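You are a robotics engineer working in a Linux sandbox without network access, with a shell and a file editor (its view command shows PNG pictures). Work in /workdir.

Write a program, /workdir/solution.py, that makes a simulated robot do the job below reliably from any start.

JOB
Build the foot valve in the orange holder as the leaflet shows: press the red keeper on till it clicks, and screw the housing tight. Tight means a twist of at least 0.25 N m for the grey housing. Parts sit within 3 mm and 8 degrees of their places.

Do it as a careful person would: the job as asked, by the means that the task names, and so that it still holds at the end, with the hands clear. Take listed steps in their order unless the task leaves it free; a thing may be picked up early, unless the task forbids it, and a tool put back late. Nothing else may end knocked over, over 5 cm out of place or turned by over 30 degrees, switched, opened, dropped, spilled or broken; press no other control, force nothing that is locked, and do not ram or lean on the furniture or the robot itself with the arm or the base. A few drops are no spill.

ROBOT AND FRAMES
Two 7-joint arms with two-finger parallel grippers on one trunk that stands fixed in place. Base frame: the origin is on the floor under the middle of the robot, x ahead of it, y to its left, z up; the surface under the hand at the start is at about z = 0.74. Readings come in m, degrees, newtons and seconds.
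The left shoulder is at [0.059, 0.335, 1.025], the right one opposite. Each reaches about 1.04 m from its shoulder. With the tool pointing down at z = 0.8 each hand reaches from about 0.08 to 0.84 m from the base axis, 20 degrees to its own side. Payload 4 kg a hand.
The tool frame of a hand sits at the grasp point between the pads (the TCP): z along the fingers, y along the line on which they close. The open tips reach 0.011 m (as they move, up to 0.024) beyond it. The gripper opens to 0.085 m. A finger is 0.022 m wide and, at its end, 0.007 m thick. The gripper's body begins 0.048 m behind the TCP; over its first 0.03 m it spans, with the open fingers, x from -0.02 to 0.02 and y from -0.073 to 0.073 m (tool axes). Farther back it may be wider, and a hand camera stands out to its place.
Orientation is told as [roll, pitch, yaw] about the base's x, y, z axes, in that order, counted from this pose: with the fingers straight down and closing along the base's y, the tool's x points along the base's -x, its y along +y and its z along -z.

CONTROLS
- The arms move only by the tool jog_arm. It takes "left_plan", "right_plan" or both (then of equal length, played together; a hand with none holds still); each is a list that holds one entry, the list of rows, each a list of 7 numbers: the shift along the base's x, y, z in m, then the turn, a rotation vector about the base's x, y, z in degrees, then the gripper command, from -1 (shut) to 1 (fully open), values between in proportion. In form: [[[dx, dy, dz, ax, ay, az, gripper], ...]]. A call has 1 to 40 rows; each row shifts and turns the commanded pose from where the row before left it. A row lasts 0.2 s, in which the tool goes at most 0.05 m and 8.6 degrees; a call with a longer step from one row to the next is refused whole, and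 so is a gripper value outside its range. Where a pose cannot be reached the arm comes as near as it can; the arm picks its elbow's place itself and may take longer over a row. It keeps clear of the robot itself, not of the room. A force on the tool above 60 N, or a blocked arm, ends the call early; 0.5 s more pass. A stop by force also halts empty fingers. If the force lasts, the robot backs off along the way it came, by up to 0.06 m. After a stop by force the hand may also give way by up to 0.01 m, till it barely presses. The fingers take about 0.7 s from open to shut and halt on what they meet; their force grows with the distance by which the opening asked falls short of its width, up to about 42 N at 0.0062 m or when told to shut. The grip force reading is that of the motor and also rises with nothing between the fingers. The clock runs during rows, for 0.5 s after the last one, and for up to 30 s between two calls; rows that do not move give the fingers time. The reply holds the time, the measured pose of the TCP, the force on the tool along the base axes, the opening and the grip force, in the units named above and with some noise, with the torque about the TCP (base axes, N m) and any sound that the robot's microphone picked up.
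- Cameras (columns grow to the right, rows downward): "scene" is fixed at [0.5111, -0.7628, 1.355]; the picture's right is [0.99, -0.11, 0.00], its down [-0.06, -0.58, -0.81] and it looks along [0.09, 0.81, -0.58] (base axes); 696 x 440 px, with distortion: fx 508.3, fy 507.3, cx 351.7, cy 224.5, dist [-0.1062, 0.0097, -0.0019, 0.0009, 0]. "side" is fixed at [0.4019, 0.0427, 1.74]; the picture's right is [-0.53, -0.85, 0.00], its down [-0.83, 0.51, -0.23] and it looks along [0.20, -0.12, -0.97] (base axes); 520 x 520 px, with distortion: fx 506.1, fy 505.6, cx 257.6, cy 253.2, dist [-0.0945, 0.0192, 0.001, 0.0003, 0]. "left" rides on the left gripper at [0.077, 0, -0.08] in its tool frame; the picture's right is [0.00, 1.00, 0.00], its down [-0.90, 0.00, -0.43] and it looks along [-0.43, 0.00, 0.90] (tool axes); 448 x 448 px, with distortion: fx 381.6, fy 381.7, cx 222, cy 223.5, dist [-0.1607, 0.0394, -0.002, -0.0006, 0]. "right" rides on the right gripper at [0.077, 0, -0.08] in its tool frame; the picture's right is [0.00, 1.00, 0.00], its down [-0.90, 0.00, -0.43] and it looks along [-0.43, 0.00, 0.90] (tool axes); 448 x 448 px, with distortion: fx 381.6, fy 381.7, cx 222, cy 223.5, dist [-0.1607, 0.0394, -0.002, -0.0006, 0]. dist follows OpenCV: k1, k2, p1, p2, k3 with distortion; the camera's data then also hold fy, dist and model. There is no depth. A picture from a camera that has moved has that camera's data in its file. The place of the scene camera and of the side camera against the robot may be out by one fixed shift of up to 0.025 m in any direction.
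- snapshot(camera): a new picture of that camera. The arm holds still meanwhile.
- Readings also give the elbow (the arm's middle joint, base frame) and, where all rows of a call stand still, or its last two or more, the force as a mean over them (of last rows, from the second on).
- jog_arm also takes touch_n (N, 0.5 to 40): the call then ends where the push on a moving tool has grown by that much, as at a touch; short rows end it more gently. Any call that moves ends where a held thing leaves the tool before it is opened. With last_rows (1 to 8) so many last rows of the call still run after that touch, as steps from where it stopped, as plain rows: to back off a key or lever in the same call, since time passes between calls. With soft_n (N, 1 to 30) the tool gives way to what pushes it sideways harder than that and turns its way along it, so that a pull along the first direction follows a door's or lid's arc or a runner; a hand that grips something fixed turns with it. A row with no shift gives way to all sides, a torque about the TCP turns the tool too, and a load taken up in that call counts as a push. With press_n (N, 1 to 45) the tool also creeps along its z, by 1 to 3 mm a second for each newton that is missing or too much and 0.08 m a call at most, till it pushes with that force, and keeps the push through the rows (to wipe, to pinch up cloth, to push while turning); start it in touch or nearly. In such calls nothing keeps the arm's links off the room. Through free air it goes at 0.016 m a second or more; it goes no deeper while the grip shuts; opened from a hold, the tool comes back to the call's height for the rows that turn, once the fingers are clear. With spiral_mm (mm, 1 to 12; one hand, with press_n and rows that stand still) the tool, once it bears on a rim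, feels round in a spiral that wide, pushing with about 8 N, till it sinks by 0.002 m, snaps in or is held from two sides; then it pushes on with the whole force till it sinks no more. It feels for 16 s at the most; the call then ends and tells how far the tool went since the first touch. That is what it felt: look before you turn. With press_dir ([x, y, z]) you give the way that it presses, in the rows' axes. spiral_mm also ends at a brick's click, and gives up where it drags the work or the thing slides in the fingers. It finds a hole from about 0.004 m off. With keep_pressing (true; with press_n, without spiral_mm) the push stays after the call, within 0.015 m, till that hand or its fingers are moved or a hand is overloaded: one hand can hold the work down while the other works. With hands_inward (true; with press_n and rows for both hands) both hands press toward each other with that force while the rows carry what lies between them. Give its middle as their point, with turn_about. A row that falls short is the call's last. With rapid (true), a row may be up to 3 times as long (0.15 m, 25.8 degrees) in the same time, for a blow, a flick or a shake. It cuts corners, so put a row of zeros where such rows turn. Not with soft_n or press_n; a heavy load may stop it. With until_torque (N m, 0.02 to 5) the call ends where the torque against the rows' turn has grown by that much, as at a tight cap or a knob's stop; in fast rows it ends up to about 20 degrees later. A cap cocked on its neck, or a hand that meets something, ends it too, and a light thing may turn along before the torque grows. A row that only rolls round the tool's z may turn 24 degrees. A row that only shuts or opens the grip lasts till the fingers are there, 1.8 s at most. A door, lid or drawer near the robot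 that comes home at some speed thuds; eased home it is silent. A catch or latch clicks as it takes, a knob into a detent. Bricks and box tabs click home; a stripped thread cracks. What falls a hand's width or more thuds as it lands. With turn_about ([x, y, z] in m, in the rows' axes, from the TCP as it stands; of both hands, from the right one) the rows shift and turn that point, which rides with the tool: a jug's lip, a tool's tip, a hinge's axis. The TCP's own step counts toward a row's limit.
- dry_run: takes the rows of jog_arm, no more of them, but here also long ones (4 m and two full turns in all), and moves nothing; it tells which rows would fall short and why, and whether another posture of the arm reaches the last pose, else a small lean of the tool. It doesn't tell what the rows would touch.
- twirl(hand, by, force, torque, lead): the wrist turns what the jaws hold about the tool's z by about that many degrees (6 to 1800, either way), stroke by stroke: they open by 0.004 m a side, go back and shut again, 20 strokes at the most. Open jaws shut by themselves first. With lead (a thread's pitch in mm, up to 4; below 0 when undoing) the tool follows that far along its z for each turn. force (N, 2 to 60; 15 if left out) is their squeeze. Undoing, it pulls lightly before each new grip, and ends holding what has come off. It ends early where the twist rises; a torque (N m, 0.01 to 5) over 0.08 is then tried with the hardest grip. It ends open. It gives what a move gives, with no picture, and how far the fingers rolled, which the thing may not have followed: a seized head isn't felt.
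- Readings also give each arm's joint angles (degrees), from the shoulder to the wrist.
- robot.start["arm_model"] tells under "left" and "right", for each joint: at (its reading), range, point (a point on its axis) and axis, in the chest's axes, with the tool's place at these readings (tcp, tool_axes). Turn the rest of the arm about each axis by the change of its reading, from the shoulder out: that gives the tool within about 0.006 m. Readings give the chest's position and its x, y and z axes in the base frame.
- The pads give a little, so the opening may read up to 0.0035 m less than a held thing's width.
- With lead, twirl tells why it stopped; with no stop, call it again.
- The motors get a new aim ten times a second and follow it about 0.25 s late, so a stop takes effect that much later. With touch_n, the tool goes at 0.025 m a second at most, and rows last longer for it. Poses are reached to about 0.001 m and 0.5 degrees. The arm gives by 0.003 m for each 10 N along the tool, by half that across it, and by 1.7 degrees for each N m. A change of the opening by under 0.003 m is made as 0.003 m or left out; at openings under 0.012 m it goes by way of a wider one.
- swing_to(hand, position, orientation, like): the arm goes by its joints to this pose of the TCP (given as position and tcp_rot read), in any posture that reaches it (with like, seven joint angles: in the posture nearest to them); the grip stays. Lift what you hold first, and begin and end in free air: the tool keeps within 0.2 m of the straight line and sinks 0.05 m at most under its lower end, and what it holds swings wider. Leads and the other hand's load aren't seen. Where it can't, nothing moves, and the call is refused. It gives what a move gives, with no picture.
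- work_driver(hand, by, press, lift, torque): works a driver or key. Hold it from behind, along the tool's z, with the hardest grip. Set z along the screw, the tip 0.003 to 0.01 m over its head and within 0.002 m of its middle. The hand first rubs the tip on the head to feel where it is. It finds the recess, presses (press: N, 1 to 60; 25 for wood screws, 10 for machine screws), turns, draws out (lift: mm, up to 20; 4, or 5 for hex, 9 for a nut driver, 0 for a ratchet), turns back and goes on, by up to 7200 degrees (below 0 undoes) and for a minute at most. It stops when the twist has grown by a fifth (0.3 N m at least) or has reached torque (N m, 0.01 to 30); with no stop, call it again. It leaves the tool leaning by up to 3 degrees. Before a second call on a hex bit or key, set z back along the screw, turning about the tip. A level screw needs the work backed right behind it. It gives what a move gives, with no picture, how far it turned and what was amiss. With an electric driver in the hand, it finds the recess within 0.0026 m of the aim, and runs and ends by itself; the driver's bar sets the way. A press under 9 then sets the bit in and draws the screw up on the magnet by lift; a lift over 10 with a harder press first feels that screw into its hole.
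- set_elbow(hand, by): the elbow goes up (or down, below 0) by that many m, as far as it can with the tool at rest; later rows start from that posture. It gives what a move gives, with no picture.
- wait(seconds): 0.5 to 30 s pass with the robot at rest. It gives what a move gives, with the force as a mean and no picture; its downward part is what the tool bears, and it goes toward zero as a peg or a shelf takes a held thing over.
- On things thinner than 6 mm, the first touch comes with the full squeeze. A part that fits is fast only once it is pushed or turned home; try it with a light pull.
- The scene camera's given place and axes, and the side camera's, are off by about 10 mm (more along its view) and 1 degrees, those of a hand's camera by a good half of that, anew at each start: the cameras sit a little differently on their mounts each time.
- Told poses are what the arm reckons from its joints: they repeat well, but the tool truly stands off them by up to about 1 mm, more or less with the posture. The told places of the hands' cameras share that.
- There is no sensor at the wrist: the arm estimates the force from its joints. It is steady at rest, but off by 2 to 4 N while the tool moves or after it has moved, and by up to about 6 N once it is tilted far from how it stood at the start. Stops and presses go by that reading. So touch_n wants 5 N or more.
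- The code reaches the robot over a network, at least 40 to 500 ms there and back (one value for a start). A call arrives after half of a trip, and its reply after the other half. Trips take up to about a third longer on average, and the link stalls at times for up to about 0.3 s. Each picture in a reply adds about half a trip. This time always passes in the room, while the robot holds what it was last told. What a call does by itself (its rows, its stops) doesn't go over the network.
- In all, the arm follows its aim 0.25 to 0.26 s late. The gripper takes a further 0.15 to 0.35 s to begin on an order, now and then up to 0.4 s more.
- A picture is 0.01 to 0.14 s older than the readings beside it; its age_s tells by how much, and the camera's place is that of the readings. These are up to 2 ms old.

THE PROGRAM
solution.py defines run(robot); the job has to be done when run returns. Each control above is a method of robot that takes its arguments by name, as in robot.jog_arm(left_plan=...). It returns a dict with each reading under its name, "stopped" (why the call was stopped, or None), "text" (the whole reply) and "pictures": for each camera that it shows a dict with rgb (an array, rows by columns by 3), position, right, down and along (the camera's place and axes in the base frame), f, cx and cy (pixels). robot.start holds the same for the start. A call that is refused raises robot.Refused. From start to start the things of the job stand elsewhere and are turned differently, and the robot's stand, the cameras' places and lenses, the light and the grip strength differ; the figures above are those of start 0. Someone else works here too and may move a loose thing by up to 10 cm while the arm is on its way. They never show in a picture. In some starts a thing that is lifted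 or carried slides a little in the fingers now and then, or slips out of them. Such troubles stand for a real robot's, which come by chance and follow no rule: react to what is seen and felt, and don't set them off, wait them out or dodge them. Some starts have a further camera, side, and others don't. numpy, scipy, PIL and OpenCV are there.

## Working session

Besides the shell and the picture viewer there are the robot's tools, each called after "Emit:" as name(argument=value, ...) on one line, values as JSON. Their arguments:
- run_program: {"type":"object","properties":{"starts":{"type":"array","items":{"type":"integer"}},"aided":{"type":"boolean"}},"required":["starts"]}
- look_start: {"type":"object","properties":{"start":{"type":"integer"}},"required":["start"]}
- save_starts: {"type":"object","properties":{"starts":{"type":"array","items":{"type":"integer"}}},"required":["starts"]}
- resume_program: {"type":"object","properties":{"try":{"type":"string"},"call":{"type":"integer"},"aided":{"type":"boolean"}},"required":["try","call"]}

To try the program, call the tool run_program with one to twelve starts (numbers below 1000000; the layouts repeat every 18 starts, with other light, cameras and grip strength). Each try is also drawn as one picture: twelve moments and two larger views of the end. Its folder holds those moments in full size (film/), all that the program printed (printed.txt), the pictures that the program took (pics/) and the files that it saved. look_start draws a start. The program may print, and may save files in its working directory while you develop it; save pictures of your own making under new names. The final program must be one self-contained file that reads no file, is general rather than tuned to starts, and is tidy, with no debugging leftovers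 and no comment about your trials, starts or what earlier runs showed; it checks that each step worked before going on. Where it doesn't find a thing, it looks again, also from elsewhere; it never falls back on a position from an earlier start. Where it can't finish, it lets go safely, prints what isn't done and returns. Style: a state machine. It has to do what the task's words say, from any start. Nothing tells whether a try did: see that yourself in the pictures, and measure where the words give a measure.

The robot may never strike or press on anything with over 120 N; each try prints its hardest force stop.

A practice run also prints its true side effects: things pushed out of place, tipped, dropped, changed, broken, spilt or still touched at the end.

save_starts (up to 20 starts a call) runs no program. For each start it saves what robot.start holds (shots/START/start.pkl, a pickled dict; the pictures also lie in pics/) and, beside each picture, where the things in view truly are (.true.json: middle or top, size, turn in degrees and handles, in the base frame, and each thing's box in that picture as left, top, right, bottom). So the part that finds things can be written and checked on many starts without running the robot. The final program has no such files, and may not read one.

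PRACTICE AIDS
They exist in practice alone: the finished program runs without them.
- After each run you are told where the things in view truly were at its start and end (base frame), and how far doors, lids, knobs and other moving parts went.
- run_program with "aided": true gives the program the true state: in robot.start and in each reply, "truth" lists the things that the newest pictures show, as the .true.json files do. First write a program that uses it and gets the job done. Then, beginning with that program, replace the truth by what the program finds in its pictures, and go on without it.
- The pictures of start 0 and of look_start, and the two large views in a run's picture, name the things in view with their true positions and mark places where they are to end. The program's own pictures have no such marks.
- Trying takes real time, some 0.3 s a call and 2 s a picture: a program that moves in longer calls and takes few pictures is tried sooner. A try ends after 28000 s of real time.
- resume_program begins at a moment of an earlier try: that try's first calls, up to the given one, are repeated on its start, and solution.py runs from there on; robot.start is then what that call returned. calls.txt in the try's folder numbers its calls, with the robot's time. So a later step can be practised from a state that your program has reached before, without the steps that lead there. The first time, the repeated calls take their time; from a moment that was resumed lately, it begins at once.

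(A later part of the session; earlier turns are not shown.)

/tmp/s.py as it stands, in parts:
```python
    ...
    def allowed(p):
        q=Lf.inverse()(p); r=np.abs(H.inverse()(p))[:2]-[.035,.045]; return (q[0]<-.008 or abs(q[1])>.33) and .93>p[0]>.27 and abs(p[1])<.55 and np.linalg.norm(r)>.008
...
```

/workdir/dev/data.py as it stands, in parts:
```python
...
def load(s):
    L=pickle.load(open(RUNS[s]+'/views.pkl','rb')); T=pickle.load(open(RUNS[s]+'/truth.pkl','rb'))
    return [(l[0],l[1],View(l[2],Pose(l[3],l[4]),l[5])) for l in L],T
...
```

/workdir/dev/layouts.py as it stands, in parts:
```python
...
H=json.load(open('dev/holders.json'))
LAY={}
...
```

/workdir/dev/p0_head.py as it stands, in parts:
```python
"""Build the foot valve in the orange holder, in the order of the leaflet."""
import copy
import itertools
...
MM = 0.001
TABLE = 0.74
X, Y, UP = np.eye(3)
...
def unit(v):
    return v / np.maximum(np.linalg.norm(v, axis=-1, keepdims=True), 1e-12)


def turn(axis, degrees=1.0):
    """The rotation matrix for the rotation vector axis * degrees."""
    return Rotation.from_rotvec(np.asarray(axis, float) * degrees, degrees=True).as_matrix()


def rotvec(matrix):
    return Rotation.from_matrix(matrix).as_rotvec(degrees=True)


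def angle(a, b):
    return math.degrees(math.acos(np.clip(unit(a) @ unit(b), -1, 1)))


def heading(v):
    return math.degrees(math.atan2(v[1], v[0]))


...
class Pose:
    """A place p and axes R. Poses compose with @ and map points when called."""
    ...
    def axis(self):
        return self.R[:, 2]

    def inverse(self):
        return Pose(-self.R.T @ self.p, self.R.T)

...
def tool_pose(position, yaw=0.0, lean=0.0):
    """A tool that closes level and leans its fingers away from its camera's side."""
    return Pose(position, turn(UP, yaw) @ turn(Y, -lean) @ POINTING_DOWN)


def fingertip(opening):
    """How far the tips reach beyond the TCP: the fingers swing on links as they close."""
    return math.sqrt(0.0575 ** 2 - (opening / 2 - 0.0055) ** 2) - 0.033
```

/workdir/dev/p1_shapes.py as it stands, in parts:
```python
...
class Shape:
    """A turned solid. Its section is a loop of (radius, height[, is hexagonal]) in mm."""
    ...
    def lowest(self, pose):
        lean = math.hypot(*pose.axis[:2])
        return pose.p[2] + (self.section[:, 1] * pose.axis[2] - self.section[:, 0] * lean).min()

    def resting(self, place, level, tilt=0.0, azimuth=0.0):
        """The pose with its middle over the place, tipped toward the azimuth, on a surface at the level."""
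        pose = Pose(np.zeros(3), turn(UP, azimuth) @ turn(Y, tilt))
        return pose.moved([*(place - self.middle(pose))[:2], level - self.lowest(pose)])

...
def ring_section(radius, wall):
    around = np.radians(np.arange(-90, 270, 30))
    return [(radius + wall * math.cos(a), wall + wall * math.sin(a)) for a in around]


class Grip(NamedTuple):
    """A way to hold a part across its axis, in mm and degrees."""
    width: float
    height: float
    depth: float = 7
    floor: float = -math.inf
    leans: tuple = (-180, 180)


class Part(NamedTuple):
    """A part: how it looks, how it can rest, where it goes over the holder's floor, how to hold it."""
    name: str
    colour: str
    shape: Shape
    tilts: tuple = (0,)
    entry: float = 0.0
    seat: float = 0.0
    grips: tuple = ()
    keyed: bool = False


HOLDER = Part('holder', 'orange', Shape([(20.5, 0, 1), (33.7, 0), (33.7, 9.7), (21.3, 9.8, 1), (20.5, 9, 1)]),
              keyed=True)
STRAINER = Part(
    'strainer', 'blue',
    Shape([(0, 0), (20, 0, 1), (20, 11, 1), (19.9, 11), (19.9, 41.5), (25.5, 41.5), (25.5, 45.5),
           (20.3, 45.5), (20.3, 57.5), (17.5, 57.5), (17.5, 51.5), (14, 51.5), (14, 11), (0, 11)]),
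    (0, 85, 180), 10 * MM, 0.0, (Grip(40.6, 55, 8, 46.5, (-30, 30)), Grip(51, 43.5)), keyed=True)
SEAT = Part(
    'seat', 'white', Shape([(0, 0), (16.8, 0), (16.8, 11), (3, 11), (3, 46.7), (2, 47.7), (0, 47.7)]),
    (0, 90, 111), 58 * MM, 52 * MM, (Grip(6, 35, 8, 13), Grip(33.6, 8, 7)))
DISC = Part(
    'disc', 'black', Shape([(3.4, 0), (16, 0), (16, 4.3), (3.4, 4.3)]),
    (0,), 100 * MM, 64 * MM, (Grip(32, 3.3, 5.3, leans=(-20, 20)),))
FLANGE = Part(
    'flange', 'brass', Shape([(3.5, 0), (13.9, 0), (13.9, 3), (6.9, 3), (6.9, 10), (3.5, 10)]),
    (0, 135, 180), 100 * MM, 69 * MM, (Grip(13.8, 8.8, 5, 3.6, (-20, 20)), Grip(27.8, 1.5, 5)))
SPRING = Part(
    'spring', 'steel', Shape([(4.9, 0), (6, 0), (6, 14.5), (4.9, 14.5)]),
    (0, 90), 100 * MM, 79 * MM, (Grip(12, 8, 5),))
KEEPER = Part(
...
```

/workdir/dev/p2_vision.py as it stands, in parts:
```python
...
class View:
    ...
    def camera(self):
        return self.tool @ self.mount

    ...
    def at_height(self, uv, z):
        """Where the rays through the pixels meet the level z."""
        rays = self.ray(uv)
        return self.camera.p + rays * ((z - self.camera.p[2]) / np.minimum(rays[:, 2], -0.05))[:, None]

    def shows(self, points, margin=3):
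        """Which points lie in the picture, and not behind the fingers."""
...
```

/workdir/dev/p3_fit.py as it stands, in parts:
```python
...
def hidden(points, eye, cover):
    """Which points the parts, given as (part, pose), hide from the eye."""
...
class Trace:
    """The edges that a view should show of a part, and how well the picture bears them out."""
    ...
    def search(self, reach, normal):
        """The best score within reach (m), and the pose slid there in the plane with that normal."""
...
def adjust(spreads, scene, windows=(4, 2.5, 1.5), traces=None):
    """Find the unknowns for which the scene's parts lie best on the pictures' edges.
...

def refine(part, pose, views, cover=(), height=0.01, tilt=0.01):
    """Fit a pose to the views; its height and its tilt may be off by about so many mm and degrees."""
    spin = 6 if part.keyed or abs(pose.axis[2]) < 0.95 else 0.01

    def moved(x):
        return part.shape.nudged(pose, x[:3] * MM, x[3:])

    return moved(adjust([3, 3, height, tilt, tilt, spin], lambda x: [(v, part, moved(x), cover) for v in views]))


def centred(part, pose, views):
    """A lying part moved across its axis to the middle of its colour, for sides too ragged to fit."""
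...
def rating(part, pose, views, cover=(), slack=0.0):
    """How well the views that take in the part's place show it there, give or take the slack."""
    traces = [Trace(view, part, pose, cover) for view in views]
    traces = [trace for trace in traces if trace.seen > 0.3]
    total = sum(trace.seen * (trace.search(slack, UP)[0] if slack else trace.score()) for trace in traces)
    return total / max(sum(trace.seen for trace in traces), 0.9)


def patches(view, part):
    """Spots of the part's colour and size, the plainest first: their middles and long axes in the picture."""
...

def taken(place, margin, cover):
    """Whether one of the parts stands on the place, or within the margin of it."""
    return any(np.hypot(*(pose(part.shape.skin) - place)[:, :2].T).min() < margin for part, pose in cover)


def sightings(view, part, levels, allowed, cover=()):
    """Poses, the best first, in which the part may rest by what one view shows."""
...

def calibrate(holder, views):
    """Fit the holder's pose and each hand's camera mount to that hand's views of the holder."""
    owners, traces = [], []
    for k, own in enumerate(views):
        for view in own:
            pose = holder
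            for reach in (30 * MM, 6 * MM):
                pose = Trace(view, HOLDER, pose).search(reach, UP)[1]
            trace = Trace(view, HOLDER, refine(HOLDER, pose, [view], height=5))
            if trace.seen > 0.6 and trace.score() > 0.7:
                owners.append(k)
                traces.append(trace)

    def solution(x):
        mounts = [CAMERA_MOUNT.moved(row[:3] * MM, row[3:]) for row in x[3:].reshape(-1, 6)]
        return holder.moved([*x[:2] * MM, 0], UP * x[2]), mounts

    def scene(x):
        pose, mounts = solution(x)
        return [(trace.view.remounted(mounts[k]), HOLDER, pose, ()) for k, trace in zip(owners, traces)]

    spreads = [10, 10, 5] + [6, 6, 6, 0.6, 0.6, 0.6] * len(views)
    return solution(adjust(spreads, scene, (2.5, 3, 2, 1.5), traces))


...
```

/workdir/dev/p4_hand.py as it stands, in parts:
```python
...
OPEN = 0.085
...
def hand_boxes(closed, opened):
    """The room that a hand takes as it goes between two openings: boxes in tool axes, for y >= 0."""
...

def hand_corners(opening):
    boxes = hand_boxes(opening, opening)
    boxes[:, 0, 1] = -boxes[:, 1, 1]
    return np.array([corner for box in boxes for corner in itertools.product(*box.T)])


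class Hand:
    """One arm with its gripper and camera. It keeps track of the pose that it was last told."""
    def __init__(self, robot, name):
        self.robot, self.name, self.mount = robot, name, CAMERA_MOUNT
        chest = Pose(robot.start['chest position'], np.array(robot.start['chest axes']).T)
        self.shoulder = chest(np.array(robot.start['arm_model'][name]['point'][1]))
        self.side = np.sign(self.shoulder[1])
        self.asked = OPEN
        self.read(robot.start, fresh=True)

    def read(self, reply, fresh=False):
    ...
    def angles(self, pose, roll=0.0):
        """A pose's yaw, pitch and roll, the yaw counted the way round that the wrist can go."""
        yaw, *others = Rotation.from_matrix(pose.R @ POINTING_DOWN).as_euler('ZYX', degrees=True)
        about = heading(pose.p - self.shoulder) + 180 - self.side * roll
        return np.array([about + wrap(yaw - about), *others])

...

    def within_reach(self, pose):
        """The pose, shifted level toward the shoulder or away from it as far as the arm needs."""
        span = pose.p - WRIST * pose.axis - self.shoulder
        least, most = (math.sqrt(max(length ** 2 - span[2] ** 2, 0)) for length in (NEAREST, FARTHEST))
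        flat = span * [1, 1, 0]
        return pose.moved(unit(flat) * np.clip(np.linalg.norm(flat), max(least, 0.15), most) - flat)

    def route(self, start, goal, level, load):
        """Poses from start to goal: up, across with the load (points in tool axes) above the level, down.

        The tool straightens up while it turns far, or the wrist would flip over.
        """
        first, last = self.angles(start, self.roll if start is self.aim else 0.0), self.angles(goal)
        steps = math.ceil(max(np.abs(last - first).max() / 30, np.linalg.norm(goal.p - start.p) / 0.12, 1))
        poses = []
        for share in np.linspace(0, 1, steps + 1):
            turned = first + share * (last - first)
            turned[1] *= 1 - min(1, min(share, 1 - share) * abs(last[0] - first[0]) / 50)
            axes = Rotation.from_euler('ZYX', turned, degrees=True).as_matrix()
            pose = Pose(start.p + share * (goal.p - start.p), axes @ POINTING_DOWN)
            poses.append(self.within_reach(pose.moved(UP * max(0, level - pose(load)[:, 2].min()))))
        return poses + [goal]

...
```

View /tmp/a.png

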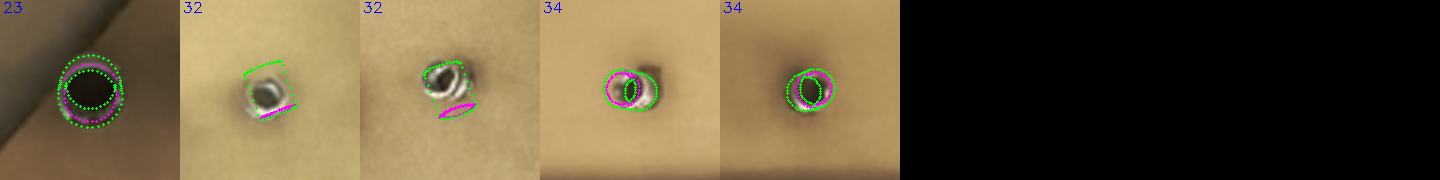

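```bash
cd /workdir; cat dev/exp_arm.py | head -120; grep -n "press_n\|heard" dev/e*.py | head -20; cat dev/e8.py dev/e9.py | head -150
```

```text
import pickle
np.set_printoptions(precision=2,suppress=True,linewidth=160)
def rot_of(rpy): return Rotation.from_euler('xyz',rpy,degrees=True).as_matrix()@POINTING_DOWN
LOG=[]
class Hand:
    def __init__(s,robot,name):
        s.robot,s.name,s.mount=robot,name,CAMERA_MOUNT; s.read(robot.start); s.asked=min(.085,s.opening); s.aim=s.tool; s.n=1
    def read(s,r):
        s.r=r; n=s.name
        s.tool=Pose(r[n+'_position'],rot_of(r[n+'_tcp_rot'])); s.opening=r[n+'_grip_width']; s.force=np.array(r[n+'_ft_force']); s.joints=r[n+'_joint angles']
    def rows(s,a,b,step=0.04,astep=8):
        d=b.p-a.p; w=rotvec(b.R@a.R.T); n=max(1,math.ceil(np.linalg.norm(d)/step),math.ceil(np.linalg.norm(w)/astep))
        return [[*(d/n),*(w/n)]]*n
    def jog(s,rows,**kw):
        g=min(1,s.asked/0.085*2-1)
        for i in range(0,len(rows),40):
            r=s.robot.jog_arm(**{s.name+'_plan':[[[float(v) for v in row]+[g] for row in rows[i:i+40]]]},**kw); s.read(r)
            for row in rows[i:i+40]: s.aim=s.aim.moved(np.array(row[:3]),row[3:6])
            extra={k:v for k,v in r.items() if not(k.startswith(('left','right','chest','stopped')) or k in('text','pictures','truth','time'))}
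            if r['stopped'] or extra: print('   >>',r['stopped'],extra)
            if r['stopped'] or 'press_n' in kw or 'soft_n' in kw: s.aim=s.tool; s.n=1
            elif np.any(rows) and not kw:
                s.n+=1; k=max(.15,1/s.n); s.aim=s.aim.moved(k*(s.tool.p-s.aim.p),k*rotvec(s.tool.R@s.aim.R.T))
            if r['stopped']: break
        return r
    def move(s,*poses,step=0.04,**kw):
        rows=[]; a=s.aim
        for b in poses: rows+=s.rows(a,b,step); a=b
        return s.jog(rows+[[0]*6],**kw)
    def settle(s,pose,tol=(.4,.4,.6)):
        for _ in range(6):
            s.move(pose)
            e=(s.tool.p-pose.p)*1e3; a=rotvec(s.tool.R@pose.R.T); print('   settle',e,a)
            if (abs(e)<tol).all(): break
    def grip(s,w):
        s.asked=w; s.jog([[0]*6]*3); print('   grip',w,'->',s.opening,s.r[s.name+'_finger_force'],'z',s.tool.p[2]*1e3,'F',s.force)
    def look(s,tag=''):
        p=s.robot.snapshot(camera=s.name)['pictures'][s.name]
        LOG.append((tag,s.name,p,s.tool.p,s.tool.R,s.opening,s.mount.p,s.mount.R)); pickle.dump(LOG,open('views.pkl','wb'))
        return View(p,s.tool,s.opening,s.mount)
    def vantage(s,target,dist,yaw=0,lean=0):
        t=tool_pose(target,yaw,lean); c=t@CAMERA_MOUNT
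        return t.moved(target-dist*c.axis-c.p)
    def state(s,tag): print(tag,s.tool.p*1e3,'F',s.force,'T',s.r[s.name+'_wrist_torque'],'w',s.opening,s.r[s.name+'_finger_force'])
def truth(h,*names):
    for t in h.robot.snapshot(camera='side').get('truth',[]):
        if any(name in t['name'] for name in names): print('   TRUE',t['name'],t['centre'],t['yaw'],t['tilt'],t['foot_top_z'])
def locate(h,shape,col,pose,reach=0.008,yaw=False,tag='',z=0.01,cover=()):
    v=h.look(tag); s,pose=Trace(v,shape,col,pose,cover).search(reach,UP)
    x=adjust([3,3,z,5 if yaw else .01],lambda x:[(v,v.mount,shape,col,pose.moved(x[:3]*MM,UP*x[3]),cover)])
    pose=pose.moved(x[:3]*MM,UP*x[3]); print('   loc',tag,pose.p*1e3,round(heading(pose.R[:,0]),1),round(Trace(v,shape,col,pose,cover).score(),2)); return pose
def inhand(v,shape,col,held,G):
    def f(x): return Pose(G+x[:3]*MM,turn(x[3:6]))@Pose(-G)@held
    x=adjust([2,.4,1,1,3,2],lambda x:[(v,v.mount,shape,col,v.tool@f(x),())])
    print('   inhand',x,round(Trace(v,shape,col,v.tool@f(x)).score(),2)); return f(x)
def hands(robot):
    L,R=Hand(robot,'left'),Hand(robot,'right')
    L.mount=CAMERA_MOUNT.moved(np.array([.9,2.7,-.2])*MM,[.22,-.69,-.64]); R.mount=CAMERA_MOUNT.moved(np.array([-1.5,-1.8,7])*MM,[-.03,-.3,-.19])
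    return L,R
def park(h): h.move(tool_pose([*h.tool.p[:2],0.97]),tool_pose([0.45,0.33 if h.name=='left' else -0.33,1.0]))
dev/e2.py:13:        r=R.jog([[0]*6]*8,press_n=n); R.state(f'press {n}'); print(r['text'][:300] if 'click' in r['text'] else '')
dev/e3.py:3:    R.grip(0); R.move(tool_pose([.568,.0503,.856+.024+.008])); R.jog([[0,0,-.002,0,0,0]]*8,touch_n=6); R.jog([[0]*6]*8,press_n=28); R.move(R.tool.moved(UP*.06)); park(R)
dev/exp_arm.py:21:            if r['stopped'] or 'press_n' in kw or 'soft_n' in kw: s.aim=s.tool; s.n=1
def path(a,b,n):
    return [tool_pose(a[0]+(np.array(b[0])-a[0])*t,a[1]+(b[1]-a[1])*t,a[2]+(b[2]-a[2])*t) for t in np.linspace(0,1,n+1)[1:]]
def show(R,tag): print(tag,{k:v for k,v in R.r.items() if not k.startswith(('left','chest')) and k not in('pictures','truth','text')})
def run(robot):
    L,R=hands(robot); S=Pose([.5677,.05,.75])
    u=turn(UP,-173)@X; C=np.array([.442,-.075,.7657]); Hs=Pose(C-u*.0424,align(UP,u))
    R.asked=.075; spot=Hs(UP*.034); g=tool_pose(spot,7,28); g=g.moved(-g.axis*.008)
    R.move(tool_pose([.42,-.075,.95],7,28),g.moved(-g.axis*.06)); v=R.look('housing lying')
    R.settle(g); R.look('at housing'); R.grip(0); held=R.tool.inverse()@Hs
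    R.move(R.aim.moved(UP*.03),step=.01); R.move(R.aim.moved(UP*.15)); truth(R,'housing')
    T=np.array([.47,-.27,.9]); a=(R.aim.p,7,28); c=(T,-90,-62)
    R.move(*path(a,c,20)); R.state('righted'); print(R.joints,(R.tool@held).p,(R.tool@held).axis); truth(R,'housing'); v=R.look('righted')
    held=inhand(v,HOUSING,'grey',held,held(UP*.034)); cur=R.tool@held; print(cur.axis)
    goal=Pose([*T[:2],.746],align(cur.axis,UP)@cur.R)@held.inverse()
    R.move(goal); truth(R,'housing'); R.move(R.aim.moved(-UP*.009),step=.002,touch_n=6); R.state('stood'); truth(R,'housing')
    R.grip(.075); R.move(R.aim.moved(-R.aim.axis*.06)); R.look('stands'); truth(R,'housing')
    R.move(R.aim.moved(UP*.1)); R.asked=.06; R.move(*path((R.aim.p,-90,-62),(np.array([*T[:2],.95]),-90,0),12),*path((np.array([*T[:2],.95]),-90,0),(np.array([*T[:2],.88]),0,0),12))
    P=locate(R,HOUSING,'grey',Pose([*T[:2],.74]),.01,tag='top')
    R.settle(tool_pose([*P.p[:2],.74+.063+fingertip(.038)])); R.look('at neck'); R.grip(0); held=R.tool.inverse()@P; held.p[1]=0
    R.move(R.aim.moved(UP*.02),step=.01); R.move(tool_pose([*P.p[:2],.96])); R.move(tool_pose([*S.p[:2],.96])); v=R.look('hover'); held=inhand(v,HOUSING,'grey',held,held(UP*.074)); truth(R,'housing'); print((R.tool@held).p)
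    R.settle(tool_pose([*S.p[:2],.816+.063+fingertip(.038)])); R.look('low'); truth(R,'housing')
    R.move(R.aim.moved(-UP*.02),step=.002,touch_n=6); R.state('touch'); truth(R,'housing'); R.look('touch'); print(R.joints)
    for k in range(3):
        r=robot.twirl(hand='right',by=720,force=25,torque=.4,lead=2.0); R.read(r); print(r['text'][:600]); R.state('twirled'); truth(R,'housing','ring')
    R.aim=R.tool; R.asked=.06; R.move(R.aim.moved(UP*.06)); R.look('done')
def show(R,tag): print(tag,{k:v for k,v in R.r.items() if not k.startswith(('left','chest')) and k not in('pictures','truth','text')})
def run(robot):
    L,R=hands(robot)
    for k in range(3):
        r=robot.twirl(hand='right',by=1080,force=25,torque=.4,lead=2.0); R.read(r); print(r['text'][r['text'].find('chest axes'):]); show(R,'tw'); truth(R,'housing','ring')
```

```bash
cd /workdir; ls runs; grep -il "snap" runs/*/printed.txt | head; grep -ih -B2 -A2 "snap" runs/*/printed.txt | head -40; grep -ih "twist at" runs/*/printed.txt | cut -c1-400 | head
```

```text
002_start3
003_start3
004_start3
005_start3
006_start3
007_start3
008_start3
009_start3
010_start0
010_start1
010_start2
010_start3
011_start0
011_start2
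012_start0
012_start2
013_start0
013_start2
014_start0
014_start1
014_start2
015_start0
016_start0
016_start1
016_start2
016_start4
017_start3
018_start3
019_start3
020_start6
020_start8
021_start18
021_start19
021_start20
021_start21
021_start22
021_start23
021_start24
021_start25
021_start26
022_start18
022_start21
022_start23
022_start24
022_start27
022_start28
022_start29
022_start30
022_start31
022_start32
022_start33
022_start34
runs/006_start3/printed.txt
runs/007_start3/printed.txt
runs/008_start3/printed.txt
press 15 [568.   50.9 878.5] F [-0.5 -1.2 15.4] T [-0.29, 0.14, -0.09] w 0.0

   >> None {'heard': 'snap'}
press 25 [568.4  50.9 877.9] F [-1.8 -3.1 24.2] T [-0.26, 0.21, -0.08] w 0.0

--
   grip 0 -> 0.0 26.5
   >> stopped in row 8 (right hand): the force on the tool changed by as much as was asked; the commanded pose now lies on the row's line, as far along as the tool got {'stopped in row 8 (right hand)': "the force on the tool changed by as much as was asked; the commanded pose now lies on the row's line, as far along as the tool got"}
   >> None {'heard': 'snap'}
   settle [ 0.4 -0.1 -0.1] [-0.1  0.1  0.1]
   settle [ 0.4 -0.2  0.3] [-0.1  0.1  0.1]
--
   grip 0 -> 0.0 26.5 z 922.6 F [ 2.9  0.9 -0.9]
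   >> stopped in row 8 (right hand): the force on the tool changed by as much as was asked; the commanded pose now lies on the row's line, as far along as the tool got {}
   >> None {'heard': 'snap'}
   settle [ 0.   0.  -0.5] [-0.2  0.1  0.1]
   settle [ 0.1 -0.2  0.2] [-0.1 -0.   0.1]
stopped: the twist at the wrist rose to the torque asked for
tw {'stopped': 'the twist at the wrist rose to the torque asked for', 'time': 431.0, 'right_position': [0.5656, 0.0495, 0.8866], 'right_tcp_rot': [0.4, 0.1, -137.9], 'right_ft_force': [1.4, 2.3, -2.8], 'right_mean force': [1.27, 2.38, -2.79], 'right_wrist_torque': [-0.02, 0.17, -0.11], 'right_grip_width': 0.0568, 'right_finger_force': 0.1, 'right_joint angles': [33.1, 52.2, -9.5, 54.5, 8.2, 73.6, 
stopped: the twist at the wrist rose to the torque asked for
tw {'stopped': 'the twist at the wrist rose to the torque asked for', 'time': 444.7, 'right_position': [0.5661, 0.0494, 0.8867], 'right_tcp_rot': [0.0, 0.0, -148.9], 'right_ft_force': [2.6, 1.9, -1.1], 'right_mean force': [2.6, 1.92, -1.08], 'right_wrist_torque': [-0.28, 0.28, 0.01], 'right_grip_width': 0.058, 'right_finger_force': 0.1, 'right_joint angles': [33.8, 52.3, -7.2, 54.2, 5.9, 73.9, -8.
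```

```bash
cd /workdir; python - <<'E'
p='dev/p1_shapes.py'; s=open(p).read()
i=s.index('class Grip(NamedTuple)')
s=s[:i]+'''class Grip(NamedTuple):
    """A way to hold a part across its axis, in mm and degrees."""
    width: float
    height: float                 # of the spot that is held, over the part's bottom
    depth: float = 7              # how far the fingertips may go past that spot
    floor: float = -math.inf      # the height that they have to stay above
    lean: float = 180             # how far they may lean from the axis when the part is fitted


class Fit(NamedTuple):
    """Where a part goes: on what, and the heights of its bottom over the holder's floor, in mm."""
    base: 'Part'
    entry: float                  # it meets the base
    engaged: float                # it may be let go
    home: float


class Part(NamedTuple):
    """A part: how it looks, at which tilts it can rest, how to hold it and where it goes."""
    name: str
    colour: str
    shape: Shape
    tilts: tuple = (0,)
    grips: tuple = ()
    fit: Fit = None
    keyed: bool = False


HOLDER = Part(
    'holder', 'orange', Shape([(20.5, 0, 1), (33.7, 0), (33.7, 9.7), (21.3, 9.8, 1), (20.5, 9, 1)]), keyed=True)
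STRAINER = Part(
    'strainer', 'blue',
    Shape([(0, 0), (20, 0, 1), (20, 11, 1), (19.9, 11), (19.9, 41.5), (25.5, 41.5), (25.5, 45.5),
           (20.3, 45.5), (20.3, 57.5), (17.5, 57.5), (17.5, 51.5), (14, 51.5), (14, 11), (0, 11)]),
    (0, 85, 180), (Grip(40.6, 55, 8, 46.5, 30), Grip(51, 43.5, lean=0)), Fit(HOLDER, 10, 3, 0), keyed=True)
SEAT = Part(
    'seat', 'white', Shape([(0, 0), (16.8, 0), (16.8, 11), (3, 11), (3, 46.7), (2, 47.7), (0, 47.7)]),
    (0, 90, 111), (Grip(6, 35, 8, 13),), Fit(STRAINER, 58, 54.5, 52))
DISC = Part(
    'disc', 'black', Shape([(3.4, 0), (16, 0), (16, 4.3), (3.4, 4.3)]),
    (0,), (Grip(32, 3.3, 5.3, lean=20),), Fit(SEAT, 100, 80, 64))
FLANGE = Part(
    'flange', 'brass', Shape([(3.5, 0), (13.9, 0), (13.9, 3), (6.9, 3), (6.9, 10), (3.5, 10)]),
    (0, 135, 180), (Grip(13.8, 8.8, 5, 3.6, 20), Grip(27.8, 1.5, 5)), Fit(SEAT, 100, 85, 69))
SPRING = Part(
    'spring', 'steel', Shape([(4.9, 0), (6, 0), (6, 14.5), (4.9, 14.5)]),
    (0, 90), (Grip(12, 8, 5),), Fit(SEAT, 100, 90, 79))
KEEPER = Part(
    'keeper', 'red', Shape([(3.2, 0), (8.9, 0), (8.9, 9.5), (0, 9.5), (0, 7), (3.2, 7)]),
    (0, 90, 180), (Grip(17.8, 5.5, 6.5),), Fit(SEAT, 100, 98, 96))
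O_RING = Part(
    'o-ring', 'black', Shape(ring_section(22.9, 1.9)),
    (0,), (Grip(49.6, 1.9, 10.9, lean=10),), Fit(STRAINER, 58, 62, 46))
HOUSING = Part(
    'housing', 'grey',
    Shape([(21, 0), (26.1, 0), (26.1, 48.5), (19, 60.5), (19, 84.7), (16, 84.7), (16, 60), (21, 48)]),
    (0, 90, 180), (Grip(38, 73, 10, 61.5, 0), Grip(52.2, 34, lean=-1)), Fit(STRAINER, 58, 60, 49))
PARTS = (STRAINER, SEAT, DISC, FLANGE, SPRING, KEEPER, O_RING, HOUSING)

PLATE, PLATE_TOP, SCREWS = np.array([0.09, 0.11]), TABLE + 10 * MM, np.array([0.035, 0.045])
STRIPS = {(DISC, O_RING): np.array([0.15, 0.06]), (FLANGE, KEEPER): np.array([0.165, 0.06])}
STRIP_TOP, BOBBIN_TOP = TABLE + 8 * MM, TABLE + 19 * MM
LEAFLET_LEAN, LEAFLET_WIDTH = math.radians(35), 0.42


'''
open(p,'w').write(s)

p='dev/p3_fit.py'; s=open(p).read()
a=s.index('def taken('); b=s.index('def calibrate(')
s=s[:a]+'''def sightings(view, part, levels, allowed, cover):
    """Poses, the best first, in which the part may rest by what one view shows."""
    def open_ground(spot):
        place = view.at_height(spot[0], STRIP_TOP)
        return allowed(place[0]) and not hidden(place, view.camera.p, cover)[0]

    shape, found = part.shape, []
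    spots = itertools.islice(filter(open_ground, patches(view, part)), 4)
    for (spot, along), level, tilt in itertools.product(spots, levels, part.tilts):
        height = shape.middle(shape.resting(UP, level, tilt))[2]
        place, ahead = view.at_height([spot, spot + along], height)
        if tilt % 180:
            azimuths = heading(ahead - place) + np.arange(0, 360, 180 if shape.height > 0.04 else 45)
        else:
            azimuths = (-20, 0, 20) if part.keyed else (0,)
        found += [Trace(view, part, shape.resting(place, level, tilt, azimuth), cover).search(
            3 * MM + 0.3 * shape.radius, UP) for azimuth in azimuths]
    return [pose for score, pose in sorted(found, key=lambda item: -item[0]) if score > 0.3]


def confirm(part, pose, views, cover):
    """Fit a guess at a resting part to the views: its rating, and the pose."""
    views = [view for view in views if view.shows(part.shape.middle(pose)[None], -20)[0]]
    pose = refine(part, pose, views, cover)
    score = rating(part, pose, views, cover)
    return score, centred(part, pose, views) if views and part is SPRING and pose.axis[2] < 0.5 else pose


def in_hand(part, hold, grip, view):
    """Fit the pose, in tool axes, of a held part that may have slid or swung: its rating, and the pose."""
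    pivot = Pose(hold(UP * grip.height * MM))
    down = unit(view.tool.R[2] * [-1, 0, -1])

    def moved(x):
        return pivot.moved(x[:3] * MM, x[3:]) @ pivot.inverse() @ hold

    def merit(x):
        return Trace(view, part, view.tool @ moved(x)).search(MM, view.camera.axis)[0] - 0.01 * np.abs(x).sum()

    start = max((np.r_[slide * down + aside * X, swing * Y] for slide, aside, swing
                 in itertools.product((0, 2, 4, 7), (0, -2, 2), (0, -10, 10))), key=merit)
    spreads = np.array([2, 0.4, 1, 1, 3, 2]) * (1 + start.any() * np.array([1, 0, 1, 0, 1, 0]))
    hold = moved(start + adjust(spreads, lambda x: [(view, part, view.tool @ moved(start + x), ())]))
    return Trace(view, part, view.tool @ hold).score(), hold


'''+s[b:]
s=s.replace('''def refine(part, pose, views, cover=(), height=0.01, tilt=0.01):
    """Fit a pose to the views; its height and its tilt may be off by about so many mm and degrees."""''','''def refine(part, pose, views, cover=(), place=3, height=0.01, tilt=0.01):
    """Fit a pose to the views; its place, height and tilt may be off by about so many mm and degrees."""''')
s=s.replace('''    return moved(adjust([3, 3, height, tilt, tilt, spin], lambda x: [(v, part, moved(x), cover) for v in views]))''','''    spreads = [place, place, height, tilt, tilt, spin]
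    return moved(adjust(spreads, lambda x: [(view, part, moved(x), cover) for view in views]))''')
open(p,'w').write(s)

p='dev/p4_hand.py'; s=open(p).read()
s=s.replace('''    def route(self, start, goal, level, load):
        """Poses from start to goal: up, across with the load (points in tool axes) above the level, down.
''','''    def route(self, start, goal, aloft):
        """Poses from start to goal: up, across through the free air that aloft(pose) gives, and down.
''')
s=s.replace('''self.within_reach(pose.moved(UP * max(0, level - pose(load)[:, 2].min())))''','''self.within_reach(aloft(pose))''')
s=s.replace('''    def within_reach(''','''    def effort(self, pose):
        """A cost for working at a pose and just over it; infinite where that is out of reach."""
        strain = max(self.strain(pose), self.strain(pose.moved(0.05 * UP)))
        return math.inf if strain > 0.985 else 4 * max(strain - 0.85, 0) + angle(pose.axis, -UP) / 25

    def turning(self, pose):
        """A cost for the turn from where the hand is to the pose."""
        return np.abs(self.angles(pose) - self.angles(self.aim, self.roll)).max() / 500

    def within_reach(''')
s=s.replace('''        self.asked = OPEN
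''','''        self.home = tool_pose([0.38, self.side * 0.42, 1.0], 180)
        self.asked = OPEN
''')
s=s.replace('''def hand_corners(opening):
    boxes = hand_boxes(opening, opening)
    boxes[:, 0, 1] = -boxes[:, 1, 1]
    return np.array([corner for box in boxes for corner in itertools.product(*box.T)])
''','''def corners(boxes):
    both_sides = boxes.copy()
    both_sides[:, 0, 1] = -boxes[:, 1, 1]
    return np.array([corner for box in both_sides for corner in itertools.product(*box.T)])


def gaps(boxes, points):
    """For each of a hand's boxes, the distance to the nearest of the points (in tool axes)."""
    points = np.c_[points[:, 0], np.abs(points[:, 1]), points[:, 2]][:, None]
    outside = np.maximum(np.maximum(boxes[:, 0] - points, points - boxes[:, 1]), 0)
    return np.linalg.norm(outside, axis=2).min(0, initial=1.0)
''')
open(p,'w').write(s)
E
cat > dev/p5_plan.py <<'E'
# ---------------------------------------------------------------- the bench

LIKELY = 0.55


def lattice(size, step):
    """Points all over a level rectangle that is centred on the origin."""
    lines = [np.linspace(-side / 2, side / 2, math.ceil(side / step) + 1) for side in size]
    return np.array(list(itertools.product(*lines, [0.0])))


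class Bench:
    """What is known to stand on the table."""

    def __init__(self):
        self.leaflet = None
        self.built, self.loose, self.strips = {}, {}, {}
        self.refuted = []

    def cover(self, but=None):
        return [(part, pose) for part, pose in {**self.built, **self.loose}.items() if part is not but]

    def slabs(self):
        """The holder's plate and the bobbin strips: the middle of each one's top, and its size."""
        plate = [(self.built[HOLDER], PLATE)] if self.built else []
        return plate + [(pose, STRIPS[pair]) for pair, pose in self.strips.items()]

    def ground(self, place):
        return max([TABLE] + [pose.p[2] for pose, size in self.slabs()
                              if (np.abs(pose.inverse()(place)[:2]) < size / 2).all()])

    def note(self, part, pose):
        """Remember where a loose part is, and infer its strip's place if it is on a bobbin."""
        former, self.loose[part] = self.loose.get(part), pose
        for pair in STRIPS:
            mounted = [self.loose[other].p for other in pair
                       if other in self.loose and abs(self.loose[other].p[2] - BOBBIN_TOP) < 2 * MM]
            if part not in pair or not mounted:
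                continue
            if len(mounted) == 2 and np.linalg.norm(mounted[1] - mounted[0]) < 0.12:
                self.strips[pair] = Pose([*np.mean(mounted, 0)[:2], STRIP_TOP],
                                         turn(UP, heading(mounted[1] - mounted[0])))
            elif pair in self.strips and former and abs(former.p[2] - pose.p[2]) < MM:
                self.strips[pair] = self.strips[pair].moved(pose.p - former.p)

    def before_leaflet(self, points):
        """How far the points stay in front of the leaflet."""
        if not self.leaflet:
            return 1.0
        x, y, z = self.leaflet.inverse()(points).T
        ahead = z * math.sin(LEAFLET_LEAN) - x * math.cos(LEAFLET_LEAN)
        return np.maximum(ahead, np.abs(y) - LEAFLET_WIDTH / 2 - 0.05).min()

    def allows(self, part, place):
        """Whether it is worth looking for the part at the place."""
        place = np.array([*place[:2], TABLE])
        if self.built and np.linalg.norm(np.abs(self.built[HOLDER].inverse()(place)[:2]) - SCREWS) < 8 * MM:
            return False
        return (0.25 < place[0] < 0.93 and abs(place[1]) < 0.56 and self.before_leaflet(place[None]) > 6 * MM
                and all(other is not part or np.linalg.norm((at - place)[:2]) > 0.012 for other, at in self.refuted))

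    def doubt(self, part, pose):
        """How much it tells against a pose that it is tipped, hangs in the air or is inside another part."""
        middle, level = part.shape.middle(pose), part.shape.lowest(pose)
        nearest = min([1.0] + [np.hypot(*(at(other.shape.skin) - middle)[:, :2].T).min()
                               for other, at in self.cover(part)])
        if nearest < 0.7 * part.shape.radius or not self.allows(part, middle):
            return math.inf
        on_bobbin = abs(level - BOBBIN_TOP) < MM and pose.axis[2] > 0.9 and any(part in pair for pair in STRIPS)
        return 0.04 * (pose.axis[2] < 0.9) + 0.1 * (not on_bobbin and abs(level - self.ground(middle)) > MM)

    def find(self, part, views):
        """The resting pose of the part that the views bear out best, or None."""
        levels = [PLATE_TOP] if part is HOLDER else [TABLE, STRIP_TOP, BOBBIN_TOP, PLATE_TOP]
        shape, cover, guesses = part.shape, self.cover(part), []
        for view in views:
            for pose in sightings(view, part, levels[::2], lambda place: self.allows(part, place), cover)[:4]:
                sight = shape.middle(pose) - view.camera.p
                guesses += [pose.moved(sight * (level - shape.lowest(pose)) / sight[2]) for level in levels]
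        guesses.sort(key=lambda pose: self.doubt(part, pose) - rating(part, pose, views, cover, 1.5 * MM))
        found = [confirm(part, pose, views, cover) for pose in guesses[:6]]
        found = [(score - self.doubt(part, pose), pose) for score, pose in found]
        return max([(LIKELY, None)] + found, key=lambda item: item[0])[1]

    def place_of(self, part, height):
        """The upright pose on the axis of what takes the part, so many mm over the holder's floor."""
        base, holder = self.built[part.fit.base], self.built[HOLDER]
        rise = holder.p[2] + height * MM - base.p[2]
        return Pose(base(UP * rise), turn(UP, heading(base.R[:, 0])))

    def obstacles(self, but):
        """Points on everything but one loose part and the bobbin under it."""
        points = [pose(part.shape.skin) for part, pose in self.cover(but)]
        points += [pose(lattice(size, 5 * MM)) for pose, size in self.slabs()]
        for pair, pose in self.strips.items():
            bobbins = pose(lattice([STRIPS[pair][0] - 0.05, 0.014], 5 * MM) + 14 * MM * UP)
            own = self.loose[but].p if but in self.loose else np.zeros(3)
            points.append(bobbins[np.linalg.norm(bobbins - own, axis=1) > 0.03])
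        return np.vstack(points)

    def aloft(self, pose, load):
        """The pose, raised and drawn back till the load (points in tool axes) is clear of everything."""
        tops = [at(part.shape.skin)[:, 2].max() for part, at in self.cover()]
        pose = pose.moved(UP * max(0, max(tops + [TABLE + 0.06]) + 0.02 - pose(load)[:, 2].min()))
        return pose.moved(-X * 1.3 * max(0, 0.015 - self.before_leaflet(pose(load))))


# ---------------------------------------------------------------- planning

class Grasp(NamedTuple):
    """A hand's hold on a part: hold is the part's pose in tool axes, opening is for letting go."""
    hand: Hand
    part: Part
    grip: Grip
    hold: Pose
    opening: float

    @property
    def lean(self):
        return angle(self.hold.axis, -UP)

    def tool(self, pose):
        return pose @ self.hold.inverse()


class Planner:
    """Chooses how to take a part and how to put it in its place, or else down in a handier pose."""

    def __init__(self, bench, hands, part):
        self.bench, self.hands, self.part = bench, hands, part
        self.obstacles = bench.obstacles(part)

    def crowding(self, grasp, tool, ground):
        """A cost for the hand coming near to anything but the ground under its fingertips."""
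        boxes = hand_boxes(grasp.grip.width * MM, grasp.opening)
        reach = tool(corners(boxes))
        near = self.obstacles[self.obstacles[:, 2] > max(ground + MM, reach[:, 2].min() - 0.012)]
        fingers, body = np.split(gaps(boxes, tool.inverse()(near)), [2])
        gap = min(fingers.min(), body.min() - 4 * MM, reach[16:, 2].min() - ground - 4 * MM,
                  self.bench.before_leaflet(reach) - 8 * MM,
                  gaps(boxes[3:], grasp.hold(self.part.shape.skin)).min())
        return max(0, 8 - gap / MM) / 5 if gap > MM and reach[:, 2].min() > ground - MM else math.inf

    def best(self, grasp, options, ground):
        """Of (cost, the part's pose), the one with the least cost for the hand too: (cost, tool pose)."""
        tools = [(cost, grasp.tool(pose)) for cost, pose in options]
        tools = [(cost + grasp.hand.effort(tool) + grasp.hand.turning(tool), tool) for cost, tool in tools]
        best = math.inf, None
        for cost, tool in sorted(tools, key=lambda item: item[0]):
            if cost < best[0]:
                best = min(best, (cost + self.crowding(grasp, tool, ground), tool), key=lambda item: item[0])
        return best

    def fitting(self, grasp):
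        """The best tool pose that brings the held part to its entry."""
        if grasp.lean > grasp.grip.lean + 0.5:
            return math.inf, None
        entry = self.bench.place_of(self.part, max(self.part.fit.entry, self.part.fit.engaged) + 12)
        spins = range(0, 360, 60 if self.part.keyed else 15)
        return self.best(grasp, [(0, entry.moved(0, UP * spin)) for spin in spins], TABLE)

    @functools.cached_property
    def free_spots(self):
        """Clear places on the table within easy reach of a hand that also reaches the holder."""
        entry = self.bench.place_of(self.part, self.part.fit.entry + 0.9 * self.part.shape.height / MM)
        fitters = [hand for hand in self.hands if hand.effort(tool_pose(entry.p, 180)) < math.inf] or self.hands
        spots = []
        for spot in lattice([0.28, 0.8], 0.04) + [0.51, 0, TABLE]:
            room = np.hypot(*(self.obstacles - spot)[:, :2].T).min() - self.part.shape.bulk
            if room > 0.02 and any(hand.strain(tool_pose(spot + 0.1 * UP, 180)) < 0.85 for hand in fitters):
                cost = 20 * max(0, 0.06 - room) + np.linalg.norm(spot - entry.p)
                spots.append((cost, spot))
        return sorted(spots, key=lambda item: item[0])[:40:4]

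    def setting_down(self, grasp):
        """The best tool pose that stands the held part on the table, or lays it there top toward the robot."""
        shape, square = self.part.shape, turn(UP, 90 - heading(grasp.hold.R[1]))
        options = []
        for (cost, spot), tilt, azimuth in itertools.product(self.free_spots, self.part.tilts, range(0, 360, 30)):
            pose = shape.resting(spot, TABLE, tilt, azimuth)
            if not tilt:
                options.append((cost, pose))
            elif tilt < 180 and 90 <= azimuth <= 270:
                options += [(cost + 4 + tilt / 45, pose @ Pose(np.zeros(3), turn(UP, flip) @ square))
                            for flip in (0, 180)]
        return self.best(grasp, options, TABLE)

    def grasps(self, rest, ground):
        """The ways to take the resting part that are within reach, with their costs."""
        ways = itertools.product(self.part.grips, range(-135, 136, 5), range(0, 360, 15), (9 * MM, 4.5 * MM))
        for grip, lean, spin, margin in ways:
            tool = rest @ tool_pose(UP * grip.height * MM, spin, lean)
            if tool.axis[2] > -0.7:
                continue
            opening = grip.width * MM + 2 * margin
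            corner = np.abs(tool.R[2, :2]) @ [11 * MM, opening / 2 + 8 * MM]
            sine, cosine = abs(math.sin(math.radians(lean))), max(math.cos(math.radians(lean)), 1e-3)
            depth = min(grip.depth, (grip.height - grip.floor - 11 * sine) / cosine,
                        (tool.p[2] - ground - 0.7 * MM - corner) / -tool.axis[2] / MM)
            tool = tool.moved(tool.axis * (depth * MM - fingertip(grip.width * MM)))
            for hand in self.hands if depth > 1.5 else ():
                cost = (hand.effort(tool) + hand.turning(tool) + (grip.depth - depth) / 5 + abs(tool.R[2, 1]) * 3
                        + 0.5 * self.part.grips.index(grip) + (9 - margin / MM) / 10)
                if cost < math.inf:
                    yield cost, Grasp(hand, self.part, grip, tool.inverse() @ rest, opening)

    def pick(self, failed):
        """The best way to take the part, unlike those that have failed; or None."""
        rest = self.bench.loose[self.part]
        ground = min(self.bench.ground(self.part.shape.middle(rest)), self.part.shape.lowest(rest))
        onward, best = {}, (math.inf, None)
        for cost, grasp in sorted(self.grasps(rest, ground), key=lambda item: item[0]):
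            tool = grasp.tool(rest)
            cost += 2 * sum(hand is grasp.hand and np.linalg.norm(rotvec(tool.R @ axes.T)) < 25 for hand, axes in failed)
            cost += self.crowding(grasp, tool, ground) if cost < best[0] else 0
            if cost < best[0]:
                kind = grasp.hand, grasp.grip, round(heading(grasp.hold.axis[::2]))
                if kind not in onward:
                    onward[kind] = self.fitting(grasp)[0]
                    if onward[kind] == math.inf and best[0] > cost + 5:
                        onward[kind] = 5 + self.setting_down(grasp)[0]
                best = min(best, (cost + onward[kind], grasp), key=lambda item: item[0])
        return best[1]


E
sed -i 's/^import copy$/import copy\nimport functools/' dev/p0_head.py
cat > /tmp/p.py <<'E'
exec(open('dev/lib.py').read())
import time
np.set_printoptions(precision=2,suppress=True,linewidth=160)
exec(open('dev/layouts.py').read().split("if __name__")[0])
K=pickle.load(open('dev/known.pkl','rb'))
class Rb: pass
def bench_of(s):
    T=LAY[s]; b=Bench(); b.built[HOLDER]=Pose([*H[str(s)],PLATE_TOP])
    for k in K:
        if k%18==s: b.leaflet=Pose(*K[k][1])
    for part in PARTS:
        t=[t for n,t in T.items() if n.endswith(part.name)][0]
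        lv=t['foot_top_z'][0]; lv=min([TABLE,STRIP_TOP,BOBBIN_TOP],key=lambda l:abs(l-lv))
        b.note(part,part.shape.resting(np.array(t['centre']),lv,t['tilt']%180,t['yaw']+30*part.keyed))
    r=Rb(); r.start=pickle.load(open(f'shots/{s}/start.pkl','rb')); hs=[Hand(r,n) for n in('left','right')]
    for h in hs: h.aim=h.home; h.roll=0
    return b,hs
for s in (list(map(int,sys.argv[1:])) or range(18)):
    b,hs=bench_of(s); print('layout',s)
    for part in PARTS:
        for k in range(4):
            t0=time.time(); P=Planner(b,hs,part); g=P.pick([]); 
            if not g: print('  ',part.name,'NO PLAN'); break
            tool=g.tool(b.loose[part]); c,f=P.fitting(g); kind='fit'
            gr=min(b.ground(part.shape.middle(b.loose[part])),part.shape.lowest(b.loose[part]))
            if not f: c,f=P.setting_down(g); kind='down'
            print('  %-8s %-5s w%.0f o%.0f'%(part.name,g.hand.name,g.grip.width,g.opening*1e3),np.round(g.hand.angles(tool)),'st %.2f cr %.1f phi %.0f'%(g.hand.strain(tool),P.crowding(g,tool,gr),g.lean),kind,f.p,np.round(g.hand.angles(f)),'st %.2f c %.1f t %.1f'%(g.hand.strain(f),c,time.time()-t0))
            if kind=='fit': break
            b.note(part,f@g.hold)
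        b.built[part]=b.place_of(part,part.fit.home); del b.loose[part]
E
time python /tmp/p.py 0 3 6 8
```

```text
layout 0
  strainer left  w41 o59 [185.   0.   0.] st 0.34 cr 0.0 phi 0 fit [0.62 0.05 0.84] [195.   0.   0.] st 0.64 c 0.0 t 1.0
  seat     right w6 o24 [193.  15.   0.] st 0.85 cr 0.0 phi 15 fit [0.62 0.05 0.87] [165.  15.   0.] st 0.65 c 0.6 t 0.4
  disc     left  w32 o50 [122.   0.   0.] st 0.43 cr 0.0 phi 0 fit [0.62 0.05 0.88] [180.   0.   0.] st 0.68 c 0.0 t 0.4
  flange   left  w14 o32 [136.  10.   0.] st 0.83 cr 0.0 phi 10 fit [0.62 0.05 0.89] [180.  10.   0.] st 0.47 c 0.4 t 0.7
  spring   right w12 o30 [178.   5.   0.] st 0.61 cr 0.0 phi 5 fit [0.62 0.05 0.89] [195.   5.   0.] st 0.78 c 0.2 t 0.5
  keeper   right w18 o36 [241.   5.   0.] st 0.81 cr 0.0 phi 5 fit [0.62 0.05 0.89] [195.   5.   0.] st 0.78 c 0.2 t 0.4
  o-ring   left  w50 o68 [122.   0.   0.] st 0.51 cr 0.0 phi 0 fit [0.62 0.05 0.84] [180.   0.   0.] st 0.63 c 0.0 t 0.4
  housing  right w38 o56 [224. -10.  15.] st 0.94 cr 0.0 phi 80 down [0.43 0.05 0.82] [135.  80.   0.] st 0.79 c 3.6 t 7.9
  housing  left  w38 o56 [180.   0.   0.] st 0.49 cr 0.0 phi 0 fit [0.62 0.05 0.91] [180.   0.   0.] st 0.71 c 0.0 t 1.1
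layout 3
  strainer left  w41 o59 [182.   0.   0.] st 0.37 cr 0.0 phi 0 fit [0.56 0.05 0.84] [180.   0.   0.] st 0.40 c 0.0 t 0.9
  seat     right w6 o24 [187.   0.   0.] st 0.65 cr 0.0 phi 0 fit [0.56 0.05 0.87] [180.   0.   0.] st 0.66 c 0.0 t 0.5
  disc     left  w32 o50 [237.   0.   0.] st 0.67 cr 0.0 phi 0 fit [0.56 0.05 0.88] [180.   0.   0.] st 0.45 c 0.0 t 0.4
  flange   right w14 o32 [188.   0.   0.] st 0.66 cr 0.0 phi 0 fit [0.56 0.05 0.89] [180.   0.   0.] st 0.68 c 0.0 t 0.7
  spring   right w12 o30 [173.   0.   0.] st 0.44 cr 0.0 phi 0 fit [0.56 0.05 0.89] [180.   0.   0.] st 0.68 c 0.0 t 0.3
  keeper   right w18 o36 [203.   0.   0.] st 0.43 cr 0.0 phi 0 fit [0.56 0.05 0.89] [180.   0.   0.] st 0.68 c 0.0 t 0.5
  o-ring   left  w50 o68 [237.   0.   0.] st 0.64 cr 0.0 phi 0 fit [0.56 0.05 0.84] [180.   0.   0.] st 0.39 c 0.0 t 0.4
  housing  left  w52 o70 [187.  45.   0.] st 0.79 cr 0.0 phi 45 down [0.38 0.08 0.78] [210. -45.   0.] st 0.30 c 2.1 t 17.7
  housing  left  w38 o56 [180.   0.   0.] st 0.67 cr 0.0 phi 0 fit [0.56 0.05 0.91] [180.   0.   0.] st 0.48 c 0.0 t 1.1
layout 6
  strainer left  w41 o59 [182.   0.   0.] st 0.56 cr 0.0 phi 0 fit [0.66 0.05 0.84] [165.   0.   0.] st 0.75 c 0.0 t 0.9
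  seat     right w6 o24 [181.  10.   0.] st 0.58 cr 0.0 phi 10 fit [0.66 0.05 0.87] [195.  10.   0.] st 0.79 c 0.4 t 0.7
  disc     left  w32 o50 [227.   0.   0.] st 0.74 cr 0.0 phi 0 fit [0.66 0.05 0.88] [180.   0.   0.] st 0.79 c 0.0 t 0.4
  flange   right w14 o32 [212.  10.   0.] st 0.67 cr 0.0 phi 10 fit [0.66 0.05 0.89] [210.  10.   0.] st 0.80 c 0.5 t 1.1
  spring   left  w12 o30 [171.  20.   0.] st 0.84 cr 0.0 phi 20 fit [0.65 0.05 0.89] [195.  20.   0.] st 0.42 c 0.8 t 0.3
  keeper   right w18 o36 [227.  10.   0.] st 0.47 cr 0.0 phi 10 fit [0.66 0.05 0.89] [210.  10.   0.] st 0.79 c 0.5 t 1.0
  o-ring   left  w50 o68 [227.   0.   0.] st 0.79 cr 0.0 phi 0 fit [0.66 0.05 0.84] [180.   0.   0.] st 0.74 c 0.0 t 0.4
  housing  right w38 o56 [104. -21. -32.] st 0.81 cr 0.0 phi 65 down [ 0.5  -0.02  0.82] [120.  65.  -0.] st 0.77 c 3.0 t 6.8
  housing  left  w38 o56 [180.   0.   0.] st 0.39 cr 0.0 phi 0 fit [0.66 0.05 0.91] [180.   0.   0.] st 0.82 c 0.2 t 1.1
layout 8
  strainer left  w41 o59 [183.   0.   0.] st 0.46 cr 0.0 phi 0 fit [0.62 0.13 0.84] [165.   0.   0.] st 0.47 c 0.0 t 0.9
  seat     left  w6 o24 [180.   0.   0.] st 0.50 cr 0.0 phi 0 fit [0.62 0.13 0.87] [180.   0.   0.] st 0.50 c 0.0 t 0.4
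  disc     left  w32 o50 [229.   0.   0.] st 0.52 cr 0.0 phi 0 fit [0.62 0.13 0.88] [180.   0.   0.] st 0.52 c 0.0 t 0.4
  flange   left  w14 o32 [237.   0.   0.] st 0.92 cr 0.0 phi 0 fit [0.62 0.13 0.89] [180.   0.   0.] st 0.53 c 0.0 t 0.6
   spring NO PLAN
  keeper   right w18 o36 [237.  10.   0.] st 0.67 cr 0.0 phi 10 fit [0.62 0.13 0.89] [210.  10.   0.] st 0.87 c 0.8 t 1.6
  o-ring   left  w50 o68 [229.   0.   0.] st 0.59 cr 0.0 phi 0 fit [0.62 0.13 0.84] [180.   0.   0.] st 0.47 c 0.0 t 0.4
  housing  right w52 o70 [152.  45.   0.] st 0.74 cr 0.0 phi 45 down [0.45 0.08 0.78] [150. -45.   0.] st 0.68 c 2.1 t 15.0
  housing  left  w38 o56 [180.   0.   0.] st 0.56 cr 0.0 phi 0 fit [0.62 0.13 0.91] [180.   0.   0.] st 0.55 c 0.0 t 1.1solution_src:951: UserWarning: Gimbal lock detected. Setting third angle to zero since it is not possible to uniquely determine all angles.

real	1m9.029s
user	1m5.936s
sys	0m3.205s
```

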